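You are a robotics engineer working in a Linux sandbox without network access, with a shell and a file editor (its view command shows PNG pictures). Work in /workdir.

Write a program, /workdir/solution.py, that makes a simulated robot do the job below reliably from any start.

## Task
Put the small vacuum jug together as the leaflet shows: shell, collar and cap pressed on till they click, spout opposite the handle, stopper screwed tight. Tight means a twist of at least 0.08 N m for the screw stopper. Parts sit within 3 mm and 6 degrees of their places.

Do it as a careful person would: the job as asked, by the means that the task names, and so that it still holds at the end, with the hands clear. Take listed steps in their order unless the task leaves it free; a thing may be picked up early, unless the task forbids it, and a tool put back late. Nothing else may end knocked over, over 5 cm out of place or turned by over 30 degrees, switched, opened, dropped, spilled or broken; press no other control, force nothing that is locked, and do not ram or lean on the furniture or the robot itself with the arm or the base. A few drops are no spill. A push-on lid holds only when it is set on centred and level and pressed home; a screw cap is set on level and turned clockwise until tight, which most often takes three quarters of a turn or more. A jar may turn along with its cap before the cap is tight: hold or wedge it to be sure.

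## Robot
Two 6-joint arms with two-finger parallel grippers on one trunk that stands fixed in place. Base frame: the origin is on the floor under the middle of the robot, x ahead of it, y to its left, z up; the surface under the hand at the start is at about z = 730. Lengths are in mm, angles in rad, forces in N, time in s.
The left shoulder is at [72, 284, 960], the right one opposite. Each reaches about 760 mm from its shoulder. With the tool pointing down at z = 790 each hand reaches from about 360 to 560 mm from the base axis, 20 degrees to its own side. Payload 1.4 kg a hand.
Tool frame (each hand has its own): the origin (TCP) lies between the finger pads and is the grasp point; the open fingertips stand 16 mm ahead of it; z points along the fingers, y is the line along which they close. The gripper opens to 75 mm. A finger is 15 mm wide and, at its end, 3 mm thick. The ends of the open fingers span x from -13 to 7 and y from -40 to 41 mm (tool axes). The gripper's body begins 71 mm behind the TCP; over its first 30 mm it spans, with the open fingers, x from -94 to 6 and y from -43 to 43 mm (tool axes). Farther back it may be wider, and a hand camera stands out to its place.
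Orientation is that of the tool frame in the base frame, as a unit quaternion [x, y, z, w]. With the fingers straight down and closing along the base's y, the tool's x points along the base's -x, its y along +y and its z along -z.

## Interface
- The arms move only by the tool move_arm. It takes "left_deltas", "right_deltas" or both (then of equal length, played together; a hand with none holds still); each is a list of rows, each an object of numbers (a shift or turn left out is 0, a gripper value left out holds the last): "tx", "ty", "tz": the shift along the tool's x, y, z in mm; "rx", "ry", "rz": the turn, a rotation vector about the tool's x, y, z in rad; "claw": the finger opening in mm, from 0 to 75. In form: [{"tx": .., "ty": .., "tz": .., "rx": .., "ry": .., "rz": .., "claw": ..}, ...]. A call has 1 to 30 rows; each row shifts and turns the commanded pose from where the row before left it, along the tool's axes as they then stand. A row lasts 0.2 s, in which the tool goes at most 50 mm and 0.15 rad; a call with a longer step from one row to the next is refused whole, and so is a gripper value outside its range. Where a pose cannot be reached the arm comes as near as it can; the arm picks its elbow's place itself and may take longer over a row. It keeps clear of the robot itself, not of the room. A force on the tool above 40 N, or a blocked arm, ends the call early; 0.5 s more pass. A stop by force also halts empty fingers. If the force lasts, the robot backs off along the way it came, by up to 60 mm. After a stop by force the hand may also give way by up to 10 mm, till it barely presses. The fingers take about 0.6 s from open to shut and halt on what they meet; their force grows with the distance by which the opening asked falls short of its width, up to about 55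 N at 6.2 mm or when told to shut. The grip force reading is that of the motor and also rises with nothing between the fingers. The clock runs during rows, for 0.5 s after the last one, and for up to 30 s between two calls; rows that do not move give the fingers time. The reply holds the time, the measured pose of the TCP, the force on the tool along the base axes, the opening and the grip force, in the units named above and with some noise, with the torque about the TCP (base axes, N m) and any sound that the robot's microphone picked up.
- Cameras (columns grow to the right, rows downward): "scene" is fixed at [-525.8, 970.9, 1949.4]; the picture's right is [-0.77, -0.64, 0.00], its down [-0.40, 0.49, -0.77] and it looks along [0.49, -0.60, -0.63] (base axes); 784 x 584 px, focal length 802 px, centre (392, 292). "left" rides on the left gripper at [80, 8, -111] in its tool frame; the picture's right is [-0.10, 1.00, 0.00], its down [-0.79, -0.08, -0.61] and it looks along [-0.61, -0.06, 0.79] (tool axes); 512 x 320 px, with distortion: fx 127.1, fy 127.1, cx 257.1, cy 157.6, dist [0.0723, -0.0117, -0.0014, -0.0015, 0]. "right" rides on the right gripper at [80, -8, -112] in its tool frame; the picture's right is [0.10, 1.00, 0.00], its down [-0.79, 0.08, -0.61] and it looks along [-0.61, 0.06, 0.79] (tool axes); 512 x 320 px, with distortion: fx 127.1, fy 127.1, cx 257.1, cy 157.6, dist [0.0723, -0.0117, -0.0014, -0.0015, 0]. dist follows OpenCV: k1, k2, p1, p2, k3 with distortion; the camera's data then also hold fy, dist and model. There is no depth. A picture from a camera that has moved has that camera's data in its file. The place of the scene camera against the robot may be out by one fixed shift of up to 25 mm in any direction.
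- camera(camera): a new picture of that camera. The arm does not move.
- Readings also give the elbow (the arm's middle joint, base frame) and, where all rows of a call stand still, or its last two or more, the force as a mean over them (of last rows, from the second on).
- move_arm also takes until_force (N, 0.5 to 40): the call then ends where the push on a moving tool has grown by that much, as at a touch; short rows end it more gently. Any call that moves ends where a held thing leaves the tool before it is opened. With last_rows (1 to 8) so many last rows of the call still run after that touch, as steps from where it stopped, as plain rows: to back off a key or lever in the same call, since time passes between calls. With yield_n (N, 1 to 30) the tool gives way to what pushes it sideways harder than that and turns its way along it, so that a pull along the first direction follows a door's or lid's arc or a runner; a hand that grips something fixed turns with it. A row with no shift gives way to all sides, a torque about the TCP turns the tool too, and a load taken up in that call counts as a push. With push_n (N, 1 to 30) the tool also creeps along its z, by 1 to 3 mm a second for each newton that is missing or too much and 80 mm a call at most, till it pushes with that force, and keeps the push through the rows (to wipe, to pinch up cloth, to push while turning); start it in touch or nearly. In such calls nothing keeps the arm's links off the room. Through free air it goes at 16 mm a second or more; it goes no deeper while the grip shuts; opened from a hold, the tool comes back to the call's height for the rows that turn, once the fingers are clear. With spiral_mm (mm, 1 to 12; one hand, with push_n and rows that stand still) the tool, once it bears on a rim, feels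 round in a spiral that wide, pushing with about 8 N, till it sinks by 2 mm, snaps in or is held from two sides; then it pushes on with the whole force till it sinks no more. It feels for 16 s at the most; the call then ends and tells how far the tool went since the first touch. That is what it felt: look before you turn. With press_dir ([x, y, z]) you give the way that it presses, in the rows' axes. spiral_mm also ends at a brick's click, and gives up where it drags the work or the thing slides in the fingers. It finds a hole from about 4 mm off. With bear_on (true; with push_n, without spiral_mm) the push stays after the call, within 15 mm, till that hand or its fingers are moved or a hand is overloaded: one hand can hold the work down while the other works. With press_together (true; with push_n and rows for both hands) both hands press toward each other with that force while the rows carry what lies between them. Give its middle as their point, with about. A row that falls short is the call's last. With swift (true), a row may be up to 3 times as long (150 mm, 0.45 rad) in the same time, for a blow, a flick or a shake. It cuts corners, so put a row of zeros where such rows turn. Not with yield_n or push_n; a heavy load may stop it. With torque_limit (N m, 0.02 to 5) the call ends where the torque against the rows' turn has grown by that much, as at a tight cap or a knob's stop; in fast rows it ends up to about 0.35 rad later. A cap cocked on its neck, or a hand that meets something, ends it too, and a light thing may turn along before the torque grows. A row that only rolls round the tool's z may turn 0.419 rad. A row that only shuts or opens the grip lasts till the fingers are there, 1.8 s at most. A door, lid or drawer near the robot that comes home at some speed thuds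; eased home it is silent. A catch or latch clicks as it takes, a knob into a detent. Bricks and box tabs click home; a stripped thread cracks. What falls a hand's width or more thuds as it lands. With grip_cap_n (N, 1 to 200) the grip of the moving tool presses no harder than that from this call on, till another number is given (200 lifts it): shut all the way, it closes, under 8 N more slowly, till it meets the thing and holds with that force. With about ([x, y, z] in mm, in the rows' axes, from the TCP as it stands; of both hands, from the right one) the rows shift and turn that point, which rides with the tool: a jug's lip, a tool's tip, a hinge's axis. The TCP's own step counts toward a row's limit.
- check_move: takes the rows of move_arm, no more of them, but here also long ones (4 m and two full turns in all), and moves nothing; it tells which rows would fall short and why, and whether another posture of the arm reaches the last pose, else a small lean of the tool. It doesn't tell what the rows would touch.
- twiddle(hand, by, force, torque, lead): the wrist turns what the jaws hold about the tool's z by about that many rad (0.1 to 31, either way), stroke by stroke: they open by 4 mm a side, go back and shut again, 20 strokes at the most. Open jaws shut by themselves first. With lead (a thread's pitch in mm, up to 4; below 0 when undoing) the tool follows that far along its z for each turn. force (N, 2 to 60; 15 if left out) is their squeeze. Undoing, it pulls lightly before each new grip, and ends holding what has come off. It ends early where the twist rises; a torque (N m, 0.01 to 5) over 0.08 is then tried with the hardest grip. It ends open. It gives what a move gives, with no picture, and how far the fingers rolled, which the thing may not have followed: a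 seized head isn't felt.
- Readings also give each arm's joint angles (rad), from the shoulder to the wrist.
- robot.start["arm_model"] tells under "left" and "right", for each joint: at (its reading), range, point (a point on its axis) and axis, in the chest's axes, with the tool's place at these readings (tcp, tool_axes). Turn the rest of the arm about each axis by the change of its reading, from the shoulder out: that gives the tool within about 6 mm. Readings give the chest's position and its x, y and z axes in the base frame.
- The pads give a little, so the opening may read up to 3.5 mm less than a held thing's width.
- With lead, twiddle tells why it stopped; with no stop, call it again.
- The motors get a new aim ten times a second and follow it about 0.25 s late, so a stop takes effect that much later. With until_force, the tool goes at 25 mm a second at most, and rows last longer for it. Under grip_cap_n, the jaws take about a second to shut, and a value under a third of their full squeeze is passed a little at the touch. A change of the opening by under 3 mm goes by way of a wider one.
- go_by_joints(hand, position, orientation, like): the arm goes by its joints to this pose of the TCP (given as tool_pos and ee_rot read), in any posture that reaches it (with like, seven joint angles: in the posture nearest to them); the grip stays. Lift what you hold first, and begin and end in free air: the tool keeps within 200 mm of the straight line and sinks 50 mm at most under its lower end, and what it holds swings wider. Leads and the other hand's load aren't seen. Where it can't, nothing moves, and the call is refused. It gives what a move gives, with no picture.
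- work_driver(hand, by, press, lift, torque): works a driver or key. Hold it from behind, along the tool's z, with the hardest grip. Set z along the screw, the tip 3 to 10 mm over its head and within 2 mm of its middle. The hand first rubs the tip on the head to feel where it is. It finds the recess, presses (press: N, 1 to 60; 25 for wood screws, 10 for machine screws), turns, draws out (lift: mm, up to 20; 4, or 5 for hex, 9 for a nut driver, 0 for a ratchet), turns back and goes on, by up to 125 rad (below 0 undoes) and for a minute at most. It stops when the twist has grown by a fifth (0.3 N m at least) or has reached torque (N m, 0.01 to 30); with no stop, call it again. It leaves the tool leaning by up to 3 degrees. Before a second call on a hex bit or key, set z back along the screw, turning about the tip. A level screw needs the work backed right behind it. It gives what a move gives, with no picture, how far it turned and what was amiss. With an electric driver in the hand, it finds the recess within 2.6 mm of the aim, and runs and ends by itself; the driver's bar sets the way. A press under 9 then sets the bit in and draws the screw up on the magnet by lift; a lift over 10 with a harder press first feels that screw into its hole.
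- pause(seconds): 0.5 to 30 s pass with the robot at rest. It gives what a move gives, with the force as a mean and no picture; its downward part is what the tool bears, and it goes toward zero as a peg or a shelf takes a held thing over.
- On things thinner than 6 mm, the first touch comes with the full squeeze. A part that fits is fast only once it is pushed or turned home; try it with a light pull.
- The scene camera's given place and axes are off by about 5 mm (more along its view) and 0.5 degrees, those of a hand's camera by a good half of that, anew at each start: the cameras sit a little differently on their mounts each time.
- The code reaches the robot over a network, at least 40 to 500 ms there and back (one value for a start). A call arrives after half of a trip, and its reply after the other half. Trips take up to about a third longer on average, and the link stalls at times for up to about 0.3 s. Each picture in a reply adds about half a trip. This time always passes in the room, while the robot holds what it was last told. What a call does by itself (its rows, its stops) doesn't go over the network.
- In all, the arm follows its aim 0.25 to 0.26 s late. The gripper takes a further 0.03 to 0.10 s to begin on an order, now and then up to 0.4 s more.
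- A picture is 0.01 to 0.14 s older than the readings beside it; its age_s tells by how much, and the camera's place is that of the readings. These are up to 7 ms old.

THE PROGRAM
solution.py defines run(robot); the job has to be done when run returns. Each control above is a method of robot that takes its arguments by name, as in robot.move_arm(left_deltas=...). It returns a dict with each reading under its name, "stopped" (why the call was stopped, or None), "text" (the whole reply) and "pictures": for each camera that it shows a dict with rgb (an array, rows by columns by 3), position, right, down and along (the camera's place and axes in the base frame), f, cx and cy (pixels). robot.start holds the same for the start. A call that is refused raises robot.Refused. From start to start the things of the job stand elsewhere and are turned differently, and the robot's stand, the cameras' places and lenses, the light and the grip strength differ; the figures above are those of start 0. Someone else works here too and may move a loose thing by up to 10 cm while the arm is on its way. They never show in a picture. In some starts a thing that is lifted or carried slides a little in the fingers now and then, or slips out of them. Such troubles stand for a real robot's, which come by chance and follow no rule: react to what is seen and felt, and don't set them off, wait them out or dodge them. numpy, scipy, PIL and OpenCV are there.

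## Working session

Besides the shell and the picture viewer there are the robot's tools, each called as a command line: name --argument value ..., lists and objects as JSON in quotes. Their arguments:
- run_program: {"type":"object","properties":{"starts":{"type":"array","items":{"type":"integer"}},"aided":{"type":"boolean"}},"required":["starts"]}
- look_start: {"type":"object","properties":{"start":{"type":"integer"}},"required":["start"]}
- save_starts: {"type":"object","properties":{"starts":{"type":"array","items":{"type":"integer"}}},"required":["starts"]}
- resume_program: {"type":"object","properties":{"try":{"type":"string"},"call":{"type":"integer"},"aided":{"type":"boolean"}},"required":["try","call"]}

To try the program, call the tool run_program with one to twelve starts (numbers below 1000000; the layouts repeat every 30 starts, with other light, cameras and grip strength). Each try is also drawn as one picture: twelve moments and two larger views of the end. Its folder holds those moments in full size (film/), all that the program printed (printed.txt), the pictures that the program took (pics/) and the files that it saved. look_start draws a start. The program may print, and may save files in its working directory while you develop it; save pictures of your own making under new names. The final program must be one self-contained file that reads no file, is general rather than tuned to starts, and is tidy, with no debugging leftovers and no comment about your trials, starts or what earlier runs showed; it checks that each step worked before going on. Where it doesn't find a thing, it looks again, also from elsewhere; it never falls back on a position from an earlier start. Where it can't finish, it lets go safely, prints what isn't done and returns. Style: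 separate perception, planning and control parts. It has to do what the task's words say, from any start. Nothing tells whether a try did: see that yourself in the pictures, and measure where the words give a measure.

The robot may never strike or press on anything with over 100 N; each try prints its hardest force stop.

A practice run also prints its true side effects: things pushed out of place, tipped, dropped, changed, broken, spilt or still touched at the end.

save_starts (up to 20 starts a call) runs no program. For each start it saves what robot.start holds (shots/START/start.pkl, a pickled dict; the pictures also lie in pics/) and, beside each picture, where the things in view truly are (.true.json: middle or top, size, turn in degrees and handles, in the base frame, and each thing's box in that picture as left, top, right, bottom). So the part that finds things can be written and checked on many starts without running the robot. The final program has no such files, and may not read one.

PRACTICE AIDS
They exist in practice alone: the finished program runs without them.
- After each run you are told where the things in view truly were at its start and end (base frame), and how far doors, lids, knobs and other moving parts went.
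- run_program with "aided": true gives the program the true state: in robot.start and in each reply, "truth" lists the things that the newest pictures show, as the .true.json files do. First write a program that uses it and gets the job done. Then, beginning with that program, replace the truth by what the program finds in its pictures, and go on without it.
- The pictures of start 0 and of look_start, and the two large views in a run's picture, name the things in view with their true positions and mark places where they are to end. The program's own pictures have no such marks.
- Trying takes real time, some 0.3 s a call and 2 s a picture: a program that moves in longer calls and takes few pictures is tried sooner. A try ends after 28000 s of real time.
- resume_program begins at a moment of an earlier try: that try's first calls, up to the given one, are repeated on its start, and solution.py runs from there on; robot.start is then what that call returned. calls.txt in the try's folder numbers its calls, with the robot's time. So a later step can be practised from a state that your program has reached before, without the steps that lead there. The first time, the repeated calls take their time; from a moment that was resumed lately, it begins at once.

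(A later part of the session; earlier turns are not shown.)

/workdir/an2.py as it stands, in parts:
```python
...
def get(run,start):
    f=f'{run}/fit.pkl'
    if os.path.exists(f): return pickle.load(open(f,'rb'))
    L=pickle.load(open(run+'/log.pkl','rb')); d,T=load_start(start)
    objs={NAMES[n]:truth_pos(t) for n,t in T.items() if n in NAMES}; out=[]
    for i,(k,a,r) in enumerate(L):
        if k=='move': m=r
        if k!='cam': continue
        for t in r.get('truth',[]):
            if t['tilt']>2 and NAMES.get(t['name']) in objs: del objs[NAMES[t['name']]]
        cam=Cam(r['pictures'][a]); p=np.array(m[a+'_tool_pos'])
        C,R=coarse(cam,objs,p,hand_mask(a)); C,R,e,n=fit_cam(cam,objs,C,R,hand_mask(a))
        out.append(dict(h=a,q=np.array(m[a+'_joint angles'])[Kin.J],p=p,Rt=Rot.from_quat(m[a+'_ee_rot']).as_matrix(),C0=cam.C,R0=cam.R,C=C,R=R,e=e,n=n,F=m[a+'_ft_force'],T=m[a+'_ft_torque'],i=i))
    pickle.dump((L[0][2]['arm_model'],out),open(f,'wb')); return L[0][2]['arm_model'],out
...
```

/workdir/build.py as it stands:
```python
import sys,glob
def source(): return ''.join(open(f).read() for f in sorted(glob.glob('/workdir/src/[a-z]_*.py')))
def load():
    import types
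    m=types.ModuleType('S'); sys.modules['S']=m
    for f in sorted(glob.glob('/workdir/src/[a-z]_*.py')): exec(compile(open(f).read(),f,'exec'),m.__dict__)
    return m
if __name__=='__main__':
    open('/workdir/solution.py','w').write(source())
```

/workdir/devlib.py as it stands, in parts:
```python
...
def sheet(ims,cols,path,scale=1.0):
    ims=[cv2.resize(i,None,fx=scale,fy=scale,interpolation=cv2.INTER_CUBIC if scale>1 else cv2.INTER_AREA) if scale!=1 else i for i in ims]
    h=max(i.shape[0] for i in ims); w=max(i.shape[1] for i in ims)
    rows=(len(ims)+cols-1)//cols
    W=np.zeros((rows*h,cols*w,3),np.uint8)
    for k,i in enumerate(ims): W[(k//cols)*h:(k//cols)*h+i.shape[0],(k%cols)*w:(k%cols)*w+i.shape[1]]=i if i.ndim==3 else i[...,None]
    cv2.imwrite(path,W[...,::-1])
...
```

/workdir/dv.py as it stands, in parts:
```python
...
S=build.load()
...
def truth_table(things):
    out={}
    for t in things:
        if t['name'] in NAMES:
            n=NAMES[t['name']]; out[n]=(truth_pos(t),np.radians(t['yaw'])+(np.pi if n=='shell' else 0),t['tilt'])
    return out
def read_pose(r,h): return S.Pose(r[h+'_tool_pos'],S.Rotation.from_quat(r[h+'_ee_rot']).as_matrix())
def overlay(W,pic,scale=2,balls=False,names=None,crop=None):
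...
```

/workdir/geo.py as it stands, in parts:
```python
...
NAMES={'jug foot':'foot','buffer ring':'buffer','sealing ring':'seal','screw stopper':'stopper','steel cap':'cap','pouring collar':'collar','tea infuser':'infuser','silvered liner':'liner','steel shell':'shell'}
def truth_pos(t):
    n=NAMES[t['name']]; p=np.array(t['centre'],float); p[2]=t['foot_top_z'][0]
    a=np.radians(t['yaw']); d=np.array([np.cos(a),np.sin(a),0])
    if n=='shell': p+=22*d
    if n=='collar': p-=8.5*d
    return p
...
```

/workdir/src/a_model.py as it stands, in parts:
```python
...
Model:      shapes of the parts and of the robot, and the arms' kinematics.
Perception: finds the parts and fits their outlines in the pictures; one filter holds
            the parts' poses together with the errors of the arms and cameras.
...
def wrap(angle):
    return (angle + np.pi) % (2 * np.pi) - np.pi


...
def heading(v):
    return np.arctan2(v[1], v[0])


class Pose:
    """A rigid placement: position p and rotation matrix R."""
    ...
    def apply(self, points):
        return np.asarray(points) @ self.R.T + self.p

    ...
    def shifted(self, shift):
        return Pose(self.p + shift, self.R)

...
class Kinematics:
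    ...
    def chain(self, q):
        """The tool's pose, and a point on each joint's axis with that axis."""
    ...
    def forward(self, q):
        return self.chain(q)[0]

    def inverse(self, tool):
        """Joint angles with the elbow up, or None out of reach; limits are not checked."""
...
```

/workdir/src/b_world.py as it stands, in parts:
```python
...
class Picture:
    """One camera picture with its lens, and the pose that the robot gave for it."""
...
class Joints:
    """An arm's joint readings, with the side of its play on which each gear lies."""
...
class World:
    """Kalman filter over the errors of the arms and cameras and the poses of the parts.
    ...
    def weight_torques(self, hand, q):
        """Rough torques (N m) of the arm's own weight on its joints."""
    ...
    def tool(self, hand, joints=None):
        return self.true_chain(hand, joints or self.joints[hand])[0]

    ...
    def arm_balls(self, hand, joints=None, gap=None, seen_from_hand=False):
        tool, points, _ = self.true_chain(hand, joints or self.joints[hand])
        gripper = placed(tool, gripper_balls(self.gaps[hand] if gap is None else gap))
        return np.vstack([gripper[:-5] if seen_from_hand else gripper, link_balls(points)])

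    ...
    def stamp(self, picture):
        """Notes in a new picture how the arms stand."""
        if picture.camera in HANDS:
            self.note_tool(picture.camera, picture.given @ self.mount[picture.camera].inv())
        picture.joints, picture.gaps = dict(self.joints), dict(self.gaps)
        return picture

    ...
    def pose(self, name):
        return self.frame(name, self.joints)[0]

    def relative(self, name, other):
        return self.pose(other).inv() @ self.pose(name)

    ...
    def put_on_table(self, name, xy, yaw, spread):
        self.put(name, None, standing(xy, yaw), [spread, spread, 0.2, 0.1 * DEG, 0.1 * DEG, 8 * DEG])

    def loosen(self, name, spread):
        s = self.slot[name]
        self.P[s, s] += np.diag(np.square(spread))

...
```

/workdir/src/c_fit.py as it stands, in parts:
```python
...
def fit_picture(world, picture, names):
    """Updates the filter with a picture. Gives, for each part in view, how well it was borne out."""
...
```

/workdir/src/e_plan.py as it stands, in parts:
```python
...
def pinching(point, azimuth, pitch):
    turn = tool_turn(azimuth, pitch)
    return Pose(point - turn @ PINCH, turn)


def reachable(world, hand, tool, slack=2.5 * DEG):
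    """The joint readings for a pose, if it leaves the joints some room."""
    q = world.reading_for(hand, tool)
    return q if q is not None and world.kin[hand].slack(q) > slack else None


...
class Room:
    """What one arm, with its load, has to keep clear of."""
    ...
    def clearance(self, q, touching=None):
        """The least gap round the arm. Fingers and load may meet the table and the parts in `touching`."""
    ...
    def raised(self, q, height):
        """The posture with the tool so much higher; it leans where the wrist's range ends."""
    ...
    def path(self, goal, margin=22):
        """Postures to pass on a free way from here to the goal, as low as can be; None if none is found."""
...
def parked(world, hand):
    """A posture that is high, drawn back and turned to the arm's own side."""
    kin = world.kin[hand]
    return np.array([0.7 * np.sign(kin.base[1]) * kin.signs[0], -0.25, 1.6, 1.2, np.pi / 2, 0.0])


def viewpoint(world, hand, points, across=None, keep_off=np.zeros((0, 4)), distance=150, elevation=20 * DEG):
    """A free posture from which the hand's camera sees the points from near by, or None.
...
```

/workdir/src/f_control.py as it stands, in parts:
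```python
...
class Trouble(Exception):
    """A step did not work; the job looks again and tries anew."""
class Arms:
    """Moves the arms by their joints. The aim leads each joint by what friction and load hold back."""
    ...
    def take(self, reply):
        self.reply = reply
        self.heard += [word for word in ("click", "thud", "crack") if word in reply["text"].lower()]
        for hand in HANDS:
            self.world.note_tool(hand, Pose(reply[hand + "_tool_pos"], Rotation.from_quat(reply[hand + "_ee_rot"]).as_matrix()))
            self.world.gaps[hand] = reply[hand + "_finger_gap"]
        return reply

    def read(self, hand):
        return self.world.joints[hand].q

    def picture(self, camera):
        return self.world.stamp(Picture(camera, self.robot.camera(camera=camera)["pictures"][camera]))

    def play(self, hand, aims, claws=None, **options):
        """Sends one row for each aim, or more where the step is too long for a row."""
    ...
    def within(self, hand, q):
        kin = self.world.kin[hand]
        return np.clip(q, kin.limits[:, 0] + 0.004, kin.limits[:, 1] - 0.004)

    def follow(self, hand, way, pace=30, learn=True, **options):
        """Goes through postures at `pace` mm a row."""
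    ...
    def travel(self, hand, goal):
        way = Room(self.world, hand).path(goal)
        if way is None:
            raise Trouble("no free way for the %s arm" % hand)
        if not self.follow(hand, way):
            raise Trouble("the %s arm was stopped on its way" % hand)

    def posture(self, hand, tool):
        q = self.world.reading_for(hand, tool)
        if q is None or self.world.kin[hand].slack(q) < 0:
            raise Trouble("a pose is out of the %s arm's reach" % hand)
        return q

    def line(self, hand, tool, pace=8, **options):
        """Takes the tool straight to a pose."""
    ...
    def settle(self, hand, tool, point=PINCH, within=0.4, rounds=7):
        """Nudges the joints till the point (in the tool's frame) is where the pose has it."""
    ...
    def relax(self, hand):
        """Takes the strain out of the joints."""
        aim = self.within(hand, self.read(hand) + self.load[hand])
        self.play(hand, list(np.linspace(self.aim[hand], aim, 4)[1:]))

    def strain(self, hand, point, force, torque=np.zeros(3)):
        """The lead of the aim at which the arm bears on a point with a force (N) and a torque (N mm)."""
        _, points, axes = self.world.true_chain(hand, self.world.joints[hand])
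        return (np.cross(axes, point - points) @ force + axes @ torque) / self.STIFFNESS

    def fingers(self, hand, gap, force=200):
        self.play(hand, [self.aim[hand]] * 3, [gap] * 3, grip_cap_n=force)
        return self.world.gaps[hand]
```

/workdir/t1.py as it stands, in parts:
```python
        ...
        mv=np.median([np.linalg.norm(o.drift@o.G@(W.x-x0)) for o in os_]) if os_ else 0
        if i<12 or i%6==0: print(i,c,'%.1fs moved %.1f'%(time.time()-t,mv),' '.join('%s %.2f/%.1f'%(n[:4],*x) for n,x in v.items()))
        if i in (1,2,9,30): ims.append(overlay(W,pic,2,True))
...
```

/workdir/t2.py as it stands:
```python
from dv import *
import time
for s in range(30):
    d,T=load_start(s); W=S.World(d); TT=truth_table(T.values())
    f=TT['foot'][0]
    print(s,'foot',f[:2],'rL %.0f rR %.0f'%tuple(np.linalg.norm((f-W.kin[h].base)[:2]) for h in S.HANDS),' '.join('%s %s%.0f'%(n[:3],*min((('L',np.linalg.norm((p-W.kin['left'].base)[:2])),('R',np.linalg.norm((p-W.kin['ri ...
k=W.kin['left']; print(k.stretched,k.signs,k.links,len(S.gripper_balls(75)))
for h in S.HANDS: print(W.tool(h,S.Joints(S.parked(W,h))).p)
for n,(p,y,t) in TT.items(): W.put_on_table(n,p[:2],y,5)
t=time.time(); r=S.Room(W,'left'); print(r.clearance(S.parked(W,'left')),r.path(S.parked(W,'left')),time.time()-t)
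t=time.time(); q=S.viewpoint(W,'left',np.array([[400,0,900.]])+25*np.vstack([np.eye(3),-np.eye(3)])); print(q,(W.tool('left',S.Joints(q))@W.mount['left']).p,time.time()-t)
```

```bash
cd /workdir; sed -i 's/k.stretched,//' t2.py; python t2.py | tail -4
cat > harness.py <<'EOF'
"""dev wrapper: logs every call for offline study"""
import pickle, zlib, numpy as np, time
class Logged:
    def __init__(s,robot,first=0):
        s.robot=robot; s.start=robot.start; s.Refused=robot.Refused; s.n=first; s.f=open('log.pk','wb'); s.dump('start',{},robot.start); s.truth={}; s.note(robot.start)
    def dump(s,k,a,r): pickle.dump((k,a,r),s.f); s.f.flush()
    def note(s,r):
        for t in r.get('truth') or []: s.truth[t['name']]=dict(t,call=s.n)
    def __getattr__(s,k):
        def call(**a):
            r=getattr(s.robot,k)(**a); s.n+=1; s.dump(k,a,r); s.note(r); return r
        return call
def read_log(path):
    out=[]
    with open(path,'rb') as f:
        while True:
            try: out.append(pickle.load(f))
            except Exception: return out
EOF
cat > ex.py <<'EOF'
from dv import *
from S import *
import harness, pickle, sys, traceback, collections
Part=collections.namedtuple('Part','pinch width on seat enter clear press')
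PARTS={'buffer':Part(17,54,'foot',12,7,11,5),'liner':Part(132,42,'buffer',3,13,13,5),'shell':Part(143,52,'foot',12,11,160,20),
'seal':Part(10,51,'liner',144,6,8,5),'collar':Part(30,59,'shell',133,20,26,20),'infuser':Part(77,32,'collar',-25,56,68,2),
'stopper':Part(21,54,'collar',33,10,24,5),'cap':Part(10,60,'stopper',20,7,8,15)}
class Ex:
    def __init__(s,robot,state=None):
        s.out=open('out.txt','w',buffering=1)
        if state is None:
            s.rb=harness.Logged(robot); s.W=World(robot.start); s.A=Arms(s.rb,s.W); s.data=[]
        else:
            W,aim,load,n=pickle.load(open(state,'rb')); s.rb=harness.Logged(robot,n); s.W=W; s.A=Arms(s.rb,W); s.A.aim,s.A.load=aim,load
        s.k=0
    def save(s,tag): pickle.dump((s.W,s.A.aim,s.A.load,s.rb.n),open(f'state_{tag}.pk','wb')); s.p('STATE',tag)
    def p(s,*a): print('[%d]'%s.rb.n,*a,file=s.out)
    def look(s,*cams,tag=None):
        for c in cams:
            pic=s.A.picture(c); v=fit_picture(s.W,pic,list(s.W.parent))
            s.p(' look',c,' '.join('%s %.2f/%.1f'%(n[:4],*x) for n,x in v.items()))
            cv2.imwrite(f'o_{s.rb.n:03d}_{c}_{tag}.png',overlay(s.W,pic,3 if c!='scene' else 2)[...,::-1])
    def cmp(s,*names):
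        T=truth_table(s.rb.truth.values())
        for n in names:
            t=[t for t in s.rb.truth.values() if NAMES.get(t['name'])==n][0]
            P=s.W.pose(n); s.p('  ',n,'est mid',P.apply([0,0,SHAPES[n].height/2]),'z0 %.1f tilt %.1f'%(P.p[2],P.tilt/DEG),'| true',t['centre'],t['foot_top_z'],t['tilt'],t['yaw'],'@',t['call'])
    def st(s,hand,tag):
        r=s.A.reply; T=s.W.tool(hand)
        s.p(' ',tag,'pinch',T.apply(PINCH),'lead',(s.A.aim[hand]-s.A.read(hand))/DEG,'load',s.A.load[hand]/DEG,'F',r.get(hand+'_ft_force'),'gap',r[hand+'_finger_gap'],r[hand+'_grip_force'],r['stopped'],s.A.heard); s.A.heard=[]
    def boot(s):
        W,A=s.W,s.A
        def fill():
            for n,(p,y,t) in truth_table(s.rb.truth.values()).items():
                if n not in W.parent: W.put_on_table(n,p[:2],y,3)
        fill()
        for c in ('scene','left','right'): fit_picture(W,W.stamp(Picture(c,s.rb.start['pictures'][c])),list(W.parent))
        mid=np.mean([W.pose(n).p for n in W.parent],0)
        for h in HANDS: A.travel(h,parked(W,h))
        s.look('scene'); fill()
        for h in HANDS:
            b=W.kin[h].base; az=heading(mid-b)
            for r,da,dz,pt,z in ((330,0,-.8,15,980),(400,-.3,.8,25,980),(300,.3,0,0,950)):
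                a=az+da; q=reachable(W,h,pinching(np.r_[b[:2]+r*np.array([np.cos(a),np.sin(a)]),z],a+dz,pt*DEG))
                if q is None: s.p('unreach',r); continue
                A.travel(h,q); s.look(h); fill()
            A.travel(h,parked(W,h))
        s.cmp(*W.parent)
    def seat(s,name):
        P=PARTS[name]; on=s.W.pose(P.on); return Pose(on.apply(UP*P.seat),on.R)
    def choose(s,name,hands=HANDS,pitches=(0,10,20,30,40)):
        W=s.W;P=PARTS[name]; here=W.pose(name); seat=s.seat(name); opts=[]
        for h in hands:
            b=W.kin[h].base; room=Room(W,h,min(OPEN,P.width+24),other=False)
            for pt in pitches:
                for d in range(-100,101,20):
                    az=heading(here.p-b)+d*DEG
                    for d2 in range(-100,101,20):
                        az2=heading(seat.p-b)+d2*DEG
                        if name=='collar':
                            if d2 or abs(np.sin(az-here.yaw))>.7: continue
                            az2=az+W.pose('shell').yaw+np.pi-here.yaw
                        opts.append((pt+abs(d)/8+abs(wrap(az2-heading(seat.p-b)))/DEG/8+np.linalg.norm(here.p-b)/50,h,pt*DEG,az,az2,room))
        for c,h,pt,az,az2,room in sorted(opts,key=lambda o:o[0]):
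            qs=[reachable(W,h,pinching(p+UP*(P.pinch+z),a,pt),5*DEG) for p,a,z in ((here.p,az,0),(here.p,az,40),(seat.p,az2,0),(seat.p,az2,P.clear+20))]
            if any(q is None for q in qs): continue
            if room.clearance(qs[0],[name])>6 and room.clearance(qs[2],[name]+[n for n in W.parent if np.linalg.norm((W.pose(n).p-seat.p)[:2])<10])>6:
                s.p('choose',name,h,pt/DEG,az/DEG,az2/DEG); return h,pt,az,az2
        raise Trouble('no grip')
    def pick(s,name,h,pt,az,force=30):
        W,A,P=s.W,s.A,PARTS[name]; o=OTHER[h]
        at=lambda z=0: pinching(W.pose(name).p+UP*(P.pinch+z),az,pt)
        up=SHAPES[name].height-P.pinch+35
        if Room(W,h).path(A.posture(h,at(up))) is None or Room(W,h).clearance(A.posture(h,at()),[name])<6: A.travel(o,parked(W,o))
        A.fingers(h,OPEN); A.travel(h,A.posture(h,at(up))); s.st(h,'above'); s.look(h,tag='above')
        A.line(h,at()); s.st(h,'down'); s.look(h,tag='down'); n=s.rb.n; ok=A.settle(h,at(),within=.8); s.st(h,'settled %s %d'%(ok,s.rb.n-n)); s.p('   want',at().apply(PINCH))
        A.fingers(h,0,force); s.st(h,'shut')
        rel=W.tool(h).inv()@W.pose(name); 
        W.put(name,h,W.pose(name),[1.5,1,1.5,1*DEG,1.5*DEG,2*DEG]); s.p('   rel',rel.apply(UP*P.pinch))
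        A.line(h,W.tool(h).shifted(UP*30)); s.st(h,'lifted'); s.look(h,tag='lifted'); s.p('   rel',W.relative(name,h).apply(UP*P.pinch)); s.cmp(name)
    def tool_for(s,name,h,az,z):
        W=s.W; seat=s.seat(name); hold=W.relative(h,name)
        yaw=az-heading(hold.R[:,1])+np.pi/2-seat.yaw
        if name=='collar': yaw=np.pi
        return Pose(seat.apply(UP*z),seat.R@rot(UP*yaw))@hold
    def off(s,name):
        r=s.seat(name).inv()@s.W.pose(name); return 'off %s lean %s'%(r.p,r.R[:2,2]/DEG)
    def hover(s,name,h,az):
        W,A,P=s.W,s.A,PARTS[name]; o=OTHER[h]
        q=A.posture(h,s.tool_for(name,h,az,P.clear+15))
        if Room(W,h).clearance(q,[])<10 or Room(W,h).path(q) is None: A.travel(o,parked(W,o))
        A.travel(h,q); s.st(h,'hover')
        c=s.seat(name).apply(UP*(P.clear+8 if name!='shell' else 100)); pts=c+np.vstack([np.eye(3),-np.eye(3)])*[25,25,20 if name not in('shell','liner') else 70]
        low=W.arm_balls(h,Joints(A.posture(h,s.tool_for(name,h,az,0))),OPEN)
        qo=viewpoint(W,o,pts,(W.tool(h)@W.mount[h]).p-c,low,distance=170 if name not in('shell','liner') else 220)
        A.travel(o,qo); s.p('   observer',(W.tool(o)@W.mount[o]).p-c)
        W.loosen(name,[1,.3,1,.3*DEG,1*DEG,.3*DEG])
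        s.look(h,o,tag='hover'); s.p('  ',s.off(name)); s.cmp(name,P.on)
    def align(s,name,h,az,z,look=True):
        W,A=s.W,s.A; pt=W.relative(name,h).p
        A.line(h,s.tool_for(name,h,az,z)); s.p('   line',s.off(name))
        n=s.rb.n; ok=A.settle(h,s.tool_for(name,h,az,z),pt); s.p('   settled',ok,s.rb.n-n,s.off(name))
        if look:
            s.look(h,OTHER[h],tag='low'); s.p('  ',s.off(name)); s.cmp(name,PARTS[name].on)
            n=s.rb.n; ok=A.settle(h,s.tool_for(name,h,az,z),pt); s.p('   settled',ok,s.rb.n-n,s.off(name))
    def lower(s,name,h,az,z):
        s.A.line(h,s.tool_for(name,h,az,z),pace=3,learn=False); s.st(h,'lower %.1f'%z); s.p('  ',s.off(name))
    def press(s,name,h,forces):
        W,A=s.W,s.A; base=A.read(h)+A.load[h]
        for f in forces:
            aim=A.read(h)+A.load[h]+A.strain(h,W.pose(name).p,-UP*f); d=A.strain(h,W.pose(name).p,-UP); aim+=.7*A.FRICTION*np.clip(d*A.STIFFNESS/60,-1,1)
            A.play(h,list(np.linspace(A.aim[h],A.within(h,aim),5)[1:])); s.st(h,'press %d'%f); s.p('  ',s.off(name))
    def release(s,name,h):
        W,A,P=s.W,s.A,PARTS[name]
        A.relax(h); s.st(h,'relaxed'); pose=W.pose(name)
        A.fingers(h,min(OPEN,P.width+14)); W.put(name,P.on,pose,[2,2,3,2*DEG,2*DEG,3*DEG]); s.st(h,'open')
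        A.line(h,W.tool(h).shifted(UP*15)); A.follow(h,[Room(W,h).raised(A.read(h),SHAPES[name].height-P.pinch+25)]); s.look(h,OTHER[h],tag='after'); s.p('  ',s.off(name)); s.cmp(name,P.on,'foot')
    def step(s,name,forces=(3,),**kw):
        s.save('pre_'+name)
        h,pt,az,az2=s.choose(name,**kw); s.pick(name,h,pt,az); s.hover(name,h,az2); P=PARTS[name]
        if P.clear-P.enter>10: s.align(name,h,az2,P.clear+4)
        s.align(name,h,az2,P.enter+5); s.save('low_'+name)
        for z in (P.enter-3,0): s.lower(name,h,az2,z)
        s.press(name,h,forces); s.release(name,h)
def guard(f):
    def run(robot):
        E=[None]
        try: f(robot,E)
        except Exception: traceback.print_exc(); 
    return run
EOF
cat > solution.py <<'EOF'
import sys; sys.path.insert(0,'/workdir')
from ex import *
def run(robot):
    e=Ex(robot); e.boot()
    e.step('buffer',(3,8)); e.step('liner',(3,8)); e.save('end')
EOF
```

```text
[ 270.9   477.77 1101.46]
[ 270.91 -477.74 1101.41]
180.0 [array([-0.7 , -0.25,  1.6 ,  1.2 ,  1.57,  0.  ])] 0.07252335548400879
[ 0.43  0.42  1.6   0.49  0.6  -0.79] [439.92 135.87 949.9 ] 0.1424105167388916
```

run_program --starts '[27]' --aided true

```text
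start 27: the program ran to its end; ended at 201 s after 103 calls; force stops 0; side effects: none; picture: runs/009_start27/film.png
truly, at the start (base frame, mm): jug foot middle [325.0, 32.0, 741.0], turned 15.0 degrees; buffer ring middle [335.0, 171.0, 738.0], turned -8.0 degrees; silvered liner middle [391.0, 277.0, 805.0], turned -17.0 degrees; sealing ring middle [335.0, -180.0, 735.0], turned 74.0 degrees; tea infuser middle [536.0, -153.0, 770.0], turned 15.0 degrees; steel shell middle [321.0, 440.0, 804.0], turned 123.0 degrees; pouring collar middle [485.0, 31.0, 750.0], turned -70.0 degrees; screw stopper middle [470.0, 147.0, 743.0], turned 59.0 degrees; steel cap middle [248.0, -330.0, 737.0], turned 24.0 degrees
truly, at the end (base frame, mm): jug foot middle [325.0, 32.0, 741.0], turned 15.0 degrees; buffer ring middle [329.0, 27.0, 754.0], turned -28.0 degrees; silvered liner middle [321.0, 36.0, 824.0], turned -58.0 degrees; sealing ring middle [335.0, -180.0, 735.0], turned 74.0 degrees; tea infuser middle [536.0, -153.0, 770.0], turned 15.0 degrees; steel shell middle [321.0, 440.0, 804.0], turned 123.0 degrees; pouring collar middle [485.0, 31.0, 750.0], turned -70.0 degrees; screw stopper middle [470.0, 147.0, 743.0], turned 59.0 degrees; steel cap middle [248.0, -330.0, 737.0], turned 24.0 degrees; leaflet middle [714.0, 15.0, 863.0], turned -98.0 degrees
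```

```bash
cd /workdir/runs/009_start27; tail -n +9 out.txt | sed 's/ look \(left\|right\|scene\) .*\(buff [0-9./]*\).*/ look \1 \2/' | cut -c1-220; ls
```

```text
[18]    buffer est mid [335.18 171.74 737.96] z0 730.0 tilt 0.0 | true [335.0, 171.0, 738.0] [730.0, 746.0] 0 -8.0 @ 18
[18]    liner est mid [391.32 278.79 805.3 ] z0 730.3 tilt 0.0 | true [391.0, 277.0, 805.0] [730.0, 880.0] 0 -17.0 @ 18
[18]    seal est mid [ 334.9  -181.98  734.95] z0 730.0 tilt 0.1 | true [335.0, -180.0, 735.0] [730.0, 740.0] 0 74.0 @ 18
[18]    infuser est mid [ 537.14 -154.81  770.13] z0 730.1 tilt 0.0 | true [536.0, -153.0, 770.0] [730.0, 810.0] 0 15.0 @ 18
[18]    shell est mid [308.42 463.63 804.06] z0 730.1 tilt 0.0 | true [321.0, 440.0, 804.0] [730.0, 878.0] 0 123.0 @ 18
[18]    collar est mid [482.51  38.5  750.46] z0 730.0 tilt 0.0 | true [485.0, 31.0, 750.0] [730.0, 771.0] 0 -70.0 @ 18
[18]    stopper est mid [470.58 147.33 743.29] z0 729.8 tilt 0.0 | true [470.0, 147.0, 743.0] [730.0, 757.0] 0 59.0 @ 18
[18]    cap est mid [ 247.12 -333.39  737.59] z0 730.1 tilt 0.1 | true [248.0, -330.0, 737.0] [730.0, 745.0] 0 24.0 @ 18
[18] STATE pre_buffer
[18] choose buffer left 0.0 -25.022456090592915 -45.47990792259524
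[21]   above pinch [333.66 171.67 776.78] lead [ 0.03 -1.25  0.11 -0.27 -0.75 -0.27] load [ 0.27 -0.02 -0.54  0.24  0.05 -0.2 ] F [3.3, -0.5, -2.0] gap 75.0 0.2 None []
[22]  look left buff 0.48/1.0
[23]   down pinch [336.44 171.14 748.29] lead [-0.15  0.9   0.42 -0.64 -0.77  0.43] load [ 0.27 -0.14 -0.54  0.12  0.05 -0.2 ] F [0.6, -0.1, 1.5] gap 75.0 0.0 None []
[24]  look left buff 0.39/1.0
[29]   settled True 5 pinch [335.75 171.84 747.25] lead [ 0.39 -0.96  0.7  -0.44  0.52  0.39] load [ 0.27 -0.14 -0.54  0.12  0.05 -0.2 ] F [3.6, -0.3, -1.7] gap 75.0 0.1 None []
[29]    want [335.23 171.98 746.9 ]
[30]   shut pinch [335.78 172.11 747.34] lead [ 0.33 -0.95  0.72 -0.5   0.3   0.33] load [ 0.27 -0.14 -0.54  0.12  0.05 -0.2 ] F [1.7, 0.3, 0.4] gap 52.6 26.6 None []
[30]    rel [-0.56 -0.34  9.44]
[31]   lifted pinch [338.06 170.9  776.48] lead [ 0.18 -1.49 -0.49  0.58  0.24  0.06] load [ 0.27 -0.32  0.02 -0.05  0.05 -0.2 ] F [-0.1, 1.1, -2.3] gap 52.6 26.4 None []
[32]  look left buff 0.53/1.0
[32]    rel [-0.57  0.18  9.46]
[32]    buffer est mid [338.77 171.48 767.59] z0 759.6 tilt 1.8 | true [339.0, 170.0, 767.0] [759.0, 775.0] 0 -8.0 @ 32
[33]   hover pinch [321.59  31.01 786.12] lead [ 0.25  1.03 -0.06 -0.53  0.41 -0.43] load [-0.03 -0.14 -0.56  0.1   0.05 -0.2 ] F [-0.1, 0.0, 1.5] gap 52.6 26.3 None []
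[34]    observer [ -92.85 -252.15  108.34]
[35]  look left buff 0.62/1.0
[36]  look right buff 0.65/0.8
[36]    off [-3.51 -0.83 26.34] lean [-0.22 -0.01]
[36]    buffer est mid [321.47  29.8  776.13] z0 768.1 tilt 0.0 | true [322.0, 30.0, 776.0] [768.0, 785.0] 2 -29.0 @ 36
[36]    foot est mid [324.6   31.36 741.28] z0 729.8 tilt 0.2 | true [325.0, 32.0, 741.0] [730.0, 753.0] 0 15.0 @ 36
[37]    line off [-0.86 -2.56 14.48] lean [-0.2  0.2]
[44]    settled False 7 off [ 1.04 -1.74 12.15] lean [-0.1   0.17]
[45]  look left buff 0.63/1.0
[46]  look right buff 0.48/0.8
[46]    off [ 1.37 -1.37 12.28] lean [-0.07 -0.02]
[46]    buffer est mid [326.33  30.42 762.06] z0 754.1 tilt 0.2 | true [327.0, 31.0, 762.0] [754.0, 771.0] 2 -28.0 @ 46
[46]    foot est mid [324.6   31.4  741.29] z0 729.8 tilt 0.3 | true [325.0, 32.0, 741.0] [730.0, 753.0] 0 15.0 @ 46
[53]    settled False 7 off [ 0.63 -1.54 12.74] lean [-0.15  0.25]
[53] STATE low_buffer
[54]   lower 4.0 pinch [328.42  27.97 766.72] lead [ 0.22  0.93  0.79 -0.57  0.53 -0.49] load [-0.02 -0.11 -0.56  0.07  0.05 -0.2 ] F [-0.4, -0.1, 1.4] gap 52.6 27.3 None []
[54]    off [ 3.04 -4.3   7.45] lean [-0.48  0.69]
[55]   lower 0.0 pinch [328.69  27.04 764.45] lead [ 0.18  1.19  0.94 -0.76  0.25 -0.43] load [-0.02 -0.11 -0.56  0.07  0.05 -0.2 ] F [-0.3, 0.9, 4.2] gap 52.6 27.0 None []
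[55]    off [ 3.11 -5.31  5.17] lean [-0.51  0.83]
[56]   press 3 pinch [329.01  27.03 764.43] lead [ 0.09  1.42  0.42 -1.11  0.   -0.26] load [-0.02 -0.11 -0.56  0.07  0.05 -0.2 ] F [-0.4, -0.1, 4.1] gap 52.6 27.3 None []
[56]    off [ 3.42 -5.4   5.16] lean [-0.52  0.84]
[57]   press 8 pinch [328.6   27.45 763.54] lead [ 0.02  2.81  0.71 -2.11 -0.04 -0.19] load [-0.02 -0.11 -0.56  0.07  0.05 -0.2 ] F [-4.6, 3.9, 8.1] gap 52.6 27.3 None []
[57]    off [ 3.12 -4.9   4.27] lean [-0.51  0.83]
[58]   relaxed pinch [329.88  26.41 764.98] lead [ 0.02 -0.11 -0.14 -0.25  0.01 -0.27] load [-0.02 -0.11 -0.56  0.07  0.05 -0.2 ] F [-3.5, 1.7, 0.0] gap 52.6 26.8 None []
[59]   open pinch [330.33  25.87 765.16] lead [ 0.   -0.2   0.08 -0.38  0.01 -0.29] load [-0.02 -0.11 -0.56  0.07  0.05 -0.2 ] F [-2.9, 2.6, 0.4] gap 67.7 0.0 None []
[62]  look left buff 0.99/0.6
[63]  look right buff 0.60/0.7
[63]    off [ 3.43 -5.51  5.32] lean [-1.58  4.77]
[63]    buffer est mid [328.83  27.37 755.07] z0 747.1 tilt 5.1 | true [330.0, 27.0, 754.0] [741.0, 767.0] 9 -28.0 @ 63
[63]    foot est mid [324.63  31.41 741.29] z0 729.8 tilt 0.3 | true [325.0, 32.0, 741.0] [730.0, 753.0] 0 15.0 @ 63
[63]    foot est mid [324.63  31.41 741.29] z0 729.8 tilt 0.3 | true [325.0, 32.0, 741.0] [730.0, 753.0] 0 15.0 @ 63
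[63] STATE pre_liner
[63] choose liner left 0.0 -3.8092791631052316 -45.454084550345684
[66]   above pinch [388.13 277.75 914.52] lead [-0.08 -1.48  0.72 -0.63 -0.66 -0.01] load [-0.02 -0.42  0.07  0.08  0.05 -0.2 ] F [6.3, -0.1, 1.2] gap 74.7 0.1 None []
[67]  look left buff 0.95/0.6
[68]   down pinch [391.19 278.61 865.22] lead [-0.15  0.84  0.77 -0.74 -0.82 -0.22] load [-0.02 -0.31  0.04 -0.    0.05 -0.2 ] F [-0.2, 0.5, 2.4] gap 74.7 0.1 None []
[69]  look left buff 0.98/0.6
[70]   settled True 1 pinch [391.14 278.06 861.22] lead [-0.09  0.67  0.83 -0.65 -0.58 -0.15] load [-0.02 -0.31  0.04 -0.    0.05 -0.2 ] F [0.0, 0.7, 1.9] gap 74.7 0.0 None []
[70]    want [391.15 278.27 862.44]
[71]   shut pinch [391.45 277.82 860.53] lead [-0.01  0.66  0.69 -0.39 -0.36 -0.18] load [-0.02 -0.31  0.04 -0.    0.05 -0.2 ] F [-0.5, -0.7, 4.2] gap 42.1 26.9 None []
[71]    rel [-0.5   0.38  7.09]
[72]   lifted pinch [390.47 277.57 885.  ] lead [-0.1  -1.96 -0.76  0.67 -0.27 -0.12] load [-0.02 -0.69  0.01 -0.02  0.05 -0.2 ] F [0.8, 0.2, -3.9] gap 42.1 26.9 None []
[73]  look left buff 0.98/0.6
[73]    rel [ 1.27 -0.15  6.55]
[73]    liner est mid [389.83 278.23 832.17] z0 757.2 tilt 0.8 | true [390.0, 276.0, 830.0] [755.0, 906.0] 1 -17.0 @ 73
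[74]   hover pinch [317.31  39.79 906.32] lead [-0.03  0.13  0.92 -0.86 -0.51 -0.72] load [-0.02 -0.89  0.12 -0.12  0.05 -0.2 ] F [-0.4, -0.1, 0.7] gap 42.1 27.6 None []
[75]    observer [-132.55 -149.64   99.07]
[76]  look left foot 0.61/0.5 line 0.65/0.9 infu 0.77/1.0 coll 0.85/1.0 stop 0.91/1.0 cap 0.80/0.9
[77]  look right buff 0.46/0.5
[77]    off [-2.51 -2.24 27.79] lean [ 2.21 -0.37]
[77]    liner est mid [319.89  34.2  850.91] z0 776.3 tilt 5.5 | true [320.0, 35.0, 851.0] [772.0, 930.0] 6 -59.0 @ 77
[77]    buffer est mid [329.46  27.17 753.87] z0 745.9 tilt 7.7 | true [330.0, 27.0, 754.0] [741.0, 767.0] 9 -28.0 @ 77
[78]    line off [-1.68  0.33 16.79] lean [ 0.43 -0.18]
[85]    settled False 7 off [ 0.59 -1.04 19.09] lean [-0.1   0.05]
[86]  look left foot 0.59/0.5 line 0.64/0.9 infu 0.88/1.0 coll 0.86/1.0 stop 0.86/1.0 cap 0.87/1.0
[87]  look right buff 0.42/0.4
[87]    off [ 0.33  0.24 19.3 ] lean [ 0.18 -0.1 ]
[87]    liner est mid [321.69  35.98 842.22] z0 767.9 tilt 7.7 | true [322.0, 37.0, 842.0] [762.0, 923.0] 8 -59.0 @ 87
[87]    buffer est mid [329.43  27.08 753.7 ] z0 745.8 tilt 7.9 | true [330.0, 27.0, 754.0] [741.0, 767.0] 9 -28.0 @ 87
[93]    settled True 6 off [-0.02 -0.26 18.26] lean [-0.01 -0.01]
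[93] STATE low_liner
[94]   lower 10.0 pinch [316.48  41.16 891.59] lead [ 0.07  0.52  0.66 -0.76 -0.53 -0.7 ] load [-0.02 -1.06  0.27 -0.28  0.05 -0.2 ] F [0.6, 0.1, 1.2] gap 42.1 27.4 None []
[94]    off [ 0.8  -0.49 13.04] lean [-0.38  0.18]
[95]   lower 0.0 pinch [317.08  40.78 880.18] lead [ 0.19  0.22  0.64 -0.92 -0.1  -0.41] load [-0.02 -1.06  0.27 -0.28  0.05 -0.2 ] F [-0.8, -0.6, 0.4] gap 42.1 27.1 None []
[95]    off [-0.59  0.43  1.63] lean [-0.1 -0. ]
[96]   press 3 pinch [317.11  41.41 879.47] lead [ 0.08  0.52  1.17  0.17  0.02 -0.28] load [-0.02 -1.06  0.27 -0.28  0.05 -0.2 ] F [2.7, -1.5, 4.5] gap 42.1 27.3 None []
[96]    off [-0.93  1.28  0.99] lean [-0.09 -0.1 ]
[97]   press 8 pinch [316.54  42.48 878.38] lead [ 0.05  1.69  2.21  0.19  0.1  -0.16] load [-0.02 -1.06  0.27 -0.28  0.05 -0.2 ] F [1.8, -0.8, 8.9] gap 42.1 26.7 None []
[97]    off [-2.71  2.5   0.07] lean [ 0.21 -0.28]
[98]   relaxed pinch [316.12  42.21 879.13] lead [-0.02 -0.83  0.17 -0.22  0.22 -0.22] load [-0.02 -1.06  0.27 -0.28  0.05 -0.2 ] F [0.8, -1.5, -0.6] gap 42.1 26.8 None []
[99]   open pinch [316.12  42.21 879.13] lead [-0.02 -0.83  0.17 -0.22  0.22 -0.22] load [-0.02 -1.06  0.27 -0.28  0.05 -0.2 ] F [1.1, -1.4, -0.8] gap 56.2 0.1 None []
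[102]  look left foot 0.68/0.4 line 0.75/1.0 infu 0.92/1.0 coll 0.80/1.0 stop 0.96/1.0 cap 0.83/0.8
[103]  look right foot 0.50/0.6 line 0.66/0.9 seal 0.67/1.0 infu 0.28/0.5 shel 0.60/0.5 coll 0.87/0.4
[103]    off [-0.86  0.24  2.82] lean [-1.2   0.49]
[103]    liner est mid [320.75  36.33 825.43] z0 751.4 tilt 9.3 | true [321.0, 36.0, 824.0] [742.0, 905.0] 9 -58.0 @ 103
[103]    buffer est mid [329.43  27.07 753.7 ] z0 745.8 tilt 8.0 | true [329.0, 27.0, 754.0] [741.0, 767.0] 9 -28.0 @ 103
[103]    foot est mid [324.63  31.5  741.31] z0 729.8 tilt 0.4 | true [325.0, 32.0, 741.0] [730.0, 753.0] 0 15.0 @ 103
[103] STATE end
calls.txt
film
film.png
log.pk
o_003_scene_None.png
o_005_left_None.png
o_007_left_None.png
o_009_left_None.png
o_012_right_None.png
o_014_right_None.png
o_016_right_None.png
o_022_left_above.png
o_024_left_down.png
o_032_left_lifted.png
o_035_left_hover.png
o_036_right_hover.png
o_045_left_low.png
o_046_right_low.png
o_062_left_after.png
o_063_right_after.png
o_067_left_above.png
o_069_left_down.png
o_073_left_lifted.png
o_076_left_hover.png
o_077_right_hover.png
o_086_left_low.png
o_087_right_low.png
o_102_left_after.png
o_103_right_after.png
out.txt
pics
printed.txt
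solution.py
state_end.pk
state_low_buffer.pk
state_low_liner.pk
state_pre_buffer.pk
state_pre_liner.pk
```

```bash
cd /workdir; cat > an8.py <<'EOF'
from dv import *
from harness import read_log
import sys
def joints_log(path):
    L=read_log(path); W=S.World(L[0][2]); cmd={h:W.kin[h].forward(W.kin[h].at) for h in S.HANDS}; out=[]; last={h:W.kin[h].at for h in S.HANDS}
    for i,(k,a,r) in enumerate(L):
        if k not in('move_arm','go_by_joints'): continue
        for h in S.HANDS:
            K=W.kin[h]; qs=[]
            if k=='go_by_joints' and a['hand']==h: cmd[h]=S.Pose(a['position'],S.Rotation.from_quat(a['orientation']).as_matrix()); qs=[K.inverse(cmd[h])]
            for row in a.get(h+'_deltas',[]):
                cmd[h]=cmd[h]@S.Pose([row.get(c,0) for c in('tx','ty','tz')],S.rot([row.get(c,0) for c in('rx','ry','rz')])); qs.append(K.inverse(cmd[h]))
            q=K.inverse(read_pose(r,h)); tool,P,A=K.chain(q)
            tau=np.cross(A,tool.p-P)@np.array(r[h+'_ft_force'])/1000+A@np.array(r[h+'_ft_torque'])
            out.append(dict(i=i,h=h,qs=np.array(qs),aim=K.inverse(cmd[h]),q=q,dq=q-last[h],tau=tau,t=r['time'],g=W.weight_torques(h,q),qr=np.array(r[h+'_joint angles'])[K.JOINTS])); last[h]=q
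    return out
if __name__=='__main__':
    D=joints_log(sys.argv[1]+'/log.pk')
    for h in S.HANDS:
        d=[x for x in D if x['h']==h]; X=np.array([x['aim']-x['q'] for x in d]); Y=np.array([x['tau'] for x in d])
        for j in range(6):
            c=np.polyfit(X[:,j],Y[:,j],1); print(h,j,c,np.std(Y[:,j]-np.polyval(c,X[:,j])),np.std(Y[:,j]))
    for x in D:
        if x['h']=='left' and 36<x['i']<56 or 84<x['i']<96 and x['h']=='left': print(x['i'],'%.1f'%x['t'],'lead',(x['aim']-x['q'])/S.DEG,'dq',x['dq']/S.DEG)
EOF
python an8.py runs/009_start27
```

```text
left 0 [-29.4    0.02] 0.21674570071759613 0.2487421020664901
left 1 [-16.04  -0.13] 0.7703649334617223 0.8322173827497079
left 2 [-69.54   0.23] 0.8326509179238797 1.2210243587420446
left 3 [11.86 -0.02] 0.8438681298607292 0.8535087172857548
left 4 [-1.86 -0.01] 0.12281893796217612 0.12365612944766197
left 5 [-5.76 -0.01] 0.050402109061092326 0.0648710418252739
right 0 [-22.    -0.02] 0.20819890877468333 0.22000091221128554
right 1 [ 6.69 -0.28] 0.3401985381878772 0.34408384549743437
right 2 [-69.49  -0.03] 0.3229766088037531 0.8248482866194368
right 3 [21.49  0.06] 0.33686417418671494 0.46885367935054517
right 4 [-10.13  -0.09] 0.0933345897553333 0.11812160332429486
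right 5 [-10.54  -0.01] 0.04728617360785679 0.08344855353846581
37 102.0 lead [-0.41  1.    0.38 -0.65 -0.58 -0.72] dq [-0.55  1.63 -0.11 -1.74 -0.25 -0.14]
38 103.2 lead [-0.5   1.26  0.52 -0.41 -0.61 -0.48] dq [-0.25 -0.04  0.16 -0.47  0.03 -0.24]
39 104.5 lead [-0.51  0.93  0.67  0.2  -0.72  0.45] dq [-0.08  0.58 -0.    0.66  0.02  0.1 ]
40 105.7 lead [-0.45 -1.22  0.44 -0.43 -0.6   0.52] dq [-0.07 -0.09  0.38 -0.37 -0.21 -0.07]
41 107.0 lead [ 0.13 -1.43 -0.72 -0.19  0.64  0.47] dq [ 0.23 -0.04 -0.67 -0.24  0.09  0.26]
42 108.2 lead [-0.22 -1.67  0.54  0.31  0.43  0.4 ] dq [-0.18  0.02 -0.07  0.49  0.2   0.07]
43 109.5 lead [ 0.1  -1.78  0.83 -0.41 -0.48  0.24] dq [ 0.27 -0.12  0.21 -0.28 -0.19  0.16]
44 110.8 lead [-0.25 -1.99  1.28 -0.5  -0.48  0.29] dq [-0.15  0.07 -0.15  0.09  0.01 -0.05]
47 113.5 lead [ 0.15 -1.72  0.76 -0.64 -0.51  0.44] dq [ 0.13 -0.6   1.23 -0.2  -0.16 -0.15]
48 114.8 lead [-0.16  0.66  0.13 -0.63 -0.55  0.23] dq [-0.24  0.24 -1.83 -0.12  0.04  0.21]
49 116.2 lead [ 0.06 -0.89  1.26 -0.54 -0.58  0.29] dq [ 0.3  -0.16  0.15 -0.1   0.03 -0.06]
50 117.4 lead [-0.09  0.69  1.02  0.05 -0.5   0.35] dq [-0.33  0.16  1.38  0.65 -0.08 -0.06]
51 118.7 lead [ 0.11 -1.07 -0.02 -0.71 -0.49  0.38] dq [ 0.26  0.01 -1.39 -0.23 -0.01 -0.02]
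52 119.9 lead [-0.19 -1.08  0.95 -0.67 -0.43  0.37] dq [-0.21 -0.04  0.22 -0.32 -0.06  0.  ]
53 121.1 lead [ 0.2  -0.98  1.1  -0.54  0.6   0.33] dq [ 0.16 -0.1   0.77 -0.13  0.15  0.04]
54 123.0 lead [ 0.21  0.93  0.79 -0.57  0.53 -0.5 ] dq [-0.1   0.85 -0.18 -1.14  0.06 -0.09]
55 124.9 lead [ 0.18  1.19  0.94 -0.76  0.25 -0.43] dq [ 0.18  0.29  0.01 -0.44 -0.06 -0.33]
85 177.3 lead [ 0.01  0.3  -0.72  0.29 -0.54  0.17] dq [ 0.35  0.05 -0.22  0.11 -0.09  0.1 ]
88 180.1 lead [ 0.31 -2.11  1.43 -1.28 -0.36  0.21] dq [-0.06 -0.16  0.13 -0.15 -0.18 -0.04]
89 181.4 lead [ 0.3  -2.    0.71 -0.69 -0.4   0.2 ] dq [ 0.01 -0.29  1.28 -1.09  0.04  0.01]
90 182.7 lead [ 0.3  -0.24 -0.89  0.69 -0.36  0.21] dq [-0.01  0.16 -0.17  0.12 -0.04 -0.01]
91 183.9 lead [ 0.25 -1.81 -1.    0.45 -0.47  0.16] dq [ 0.06 -0.19 -0.44  0.67  0.11  0.05]
92 185.2 lead [-0.13 -0.29 -0.86 -0.96 -0.5   0.21] dq [-0.27  0.24 -0.25 -0.02 -0.13 -0.05]
93 186.4 lead [ 0.12 -1.9   0.9  -0.96 -0.56  0.12] dq [ 0.3  -0.1   0.11 -0.13  0.06  0.09]
94 188.1 lead [ 0.06  0.52  0.66 -0.76 -0.53 -0.7 ] dq [-0.05  0.    1.19 -1.7  -0.07 -0.18]
95 190.1 lead [ 0.19  0.22  0.64 -0.92 -0.1  -0.41] dq [ 0.06  1.15  1.08 -1.84  0.1   0.04]
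```

```bash
cd /workdir; cat > solution.py <<'EOF'
import sys; sys.path.insert(0,'/workdir')
from ex import *
def run(robot):
    e=Ex(robot); A,W=e.A,e.W; h='left'
    q0=W.kin[h].inverse(pinching(np.array([420,250,960.]),0,15*DEG))
    A.follow(h,[q0]); d=np.array([1,-1,1,1,1,1.])*DEG
    for x in (-1.5,-3,-2): A.play(h,[q0+d*x]*3)
    xs=list(np.arange(-2,2.5,.15))+list(np.arange(2.5,-2.5,-.15))
    for x in xs: A.play(h,[q0+d*x])
    for amp in (.3,.6):
        for x in list(np.arange(-2,1.5,.25))+list(np.arange(1.5,-2,-.25)):
            A.play(h,[q0+d*x+d*A.FRICTION/DEG*amp*a for a in (1,1,-1,-1,1,1,-1,-1,0)])
EOF
```

```text
(no output)
```

run_program --starts '[27]'

```text
start 27: the program ran to its end; ended at 224 s after 124 calls; force stops 0; side effects: none; picture: runs/010_start27/film.png
truly, at the start (base frame, mm): jug foot middle [325.0, 32.0, 741.0], turned 15.0 degrees; buffer ring middle [335.0, 171.0, 738.0], turned -8.0 degrees; silvered liner middle [391.0, 277.0, 805.0], turned -17.0 degrees; sealing ring middle [335.0, -180.0, 735.0], turned 74.0 degrees; tea infuser middle [536.0, -153.0, 770.0], turned 15.0 degrees; steel shell middle [321.0, 440.0, 804.0], turned 123.0 degrees; pouring collar middle [485.0, 31.0, 750.0], turned -70.0 degrees; screw stopper middle [470.0, 147.0, 743.0], turned 59.0 degrees; steel cap middle [248.0, -330.0, 737.0], turned 24.0 degrees
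truly, at the end (base frame, mm): jug foot middle [325.0, 32.0, 741.0], turned 15.0 degrees; buffer ring middle [335.0, 171.0, 738.0], turned -8.0 degrees; silvered liner middle [391.0, 277.0, 805.0], turned -17.0 degrees; sealing ring middle [335.0, -180.0, 735.0], turned 74.0 degrees; tea infuser middle [536.0, -153.0, 770.0], turned 15.0 degrees; steel shell middle [321.0, 440.0, 804.0], turned 123.0 degrees; pouring collar middle [485.0, 31.0, 750.0], turned -70.0 degrees; screw stopper middle [470.0, 147.0, 743.0], turned 59.0 degrees; steel cap middle [248.0, -330.0, 737.0], turned 24.0 degrees; leaflet middle [714.0, 15.0, 863.0], turned -98.0 degrees
```

```bash
cd /workdir; cat > plot.py <<'EOF'
import numpy as np, cv2
def panel(series,w=500,h=260,title=''):
    im=np.full((h,w,3),255,'u1'); X=np.concatenate([s[0] for s in series]); Y=np.concatenate([s[1] for s in series])
    x0,x1,y0,y1=X.min(),X.max()+1e-9,Y.min(),Y.max()+1e-9; f=lambda x,y:(int(30+(x-x0)/(x1-x0)*(w-40)),int(h-15-(y-y0)/(y1-y0)*(h-30)))
    st=10**np.floor(np.log10((y1-y0)/2.5)); st*= 5 if (y1-y0)/st>12 else 1
    for y in np.arange(np.ceil(y0/st)*st,y1,st): cv2.line(im,f(x0,y),f(x1,y),(220,220,220)); cv2.putText(im,'%g'%round(y,4),(0,f(x0,y)[1]),0,.35,(0,0,0))
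    for (x,y),c in zip(series,[(200,0,0),(0,0,200),(0,150,0),(200,120,0),(150,0,150),(0,0,0)]):
        p=[f(a,b) for a,b in zip(x,y)]; cv2.polylines(im,[np.array(p)],False,c,1)
        for k in p: cv2.circle(im,k,1,c,-1)
    cv2.putText(im,title,(40,14),0,.45,(0,0,0)); return im
EOF
cat > an9.py <<'EOF'
from an8 import *
from plot import panel
D=[x for x in joints_log(sys.argv[1]+'/log.pk') if x['h']=='left'][3:]
a=np.array([x['aim'] for x in D])/S.DEG; q=np.array([x['q'] for x in D])/S.DEG; qr=np.array([x['qr'] for x in D])/S.DEG; t=np.arange(len(D)); m=a.mean(0); tau=np.array([x['tau'] for x in D])
print((q-qr).mean(0),(q-qr).std(0))
sheet([panel([(t,a[:,j]-m[j]),(t,q[:,j]-m[j]),(t,qr[:,j]-m[j]),(t,-tau[:,j])],title='J%d'%(j+1)) for j in range(6)],2,'v/a.png')
EOF
rm v/a.png; python an9.py runs/010_start27
```

```text
[ 0.02 -0.04  0.11 -0.06  0.01  0.02] [0.04 0.05 0.07 0.07 0.06 0.06]
```

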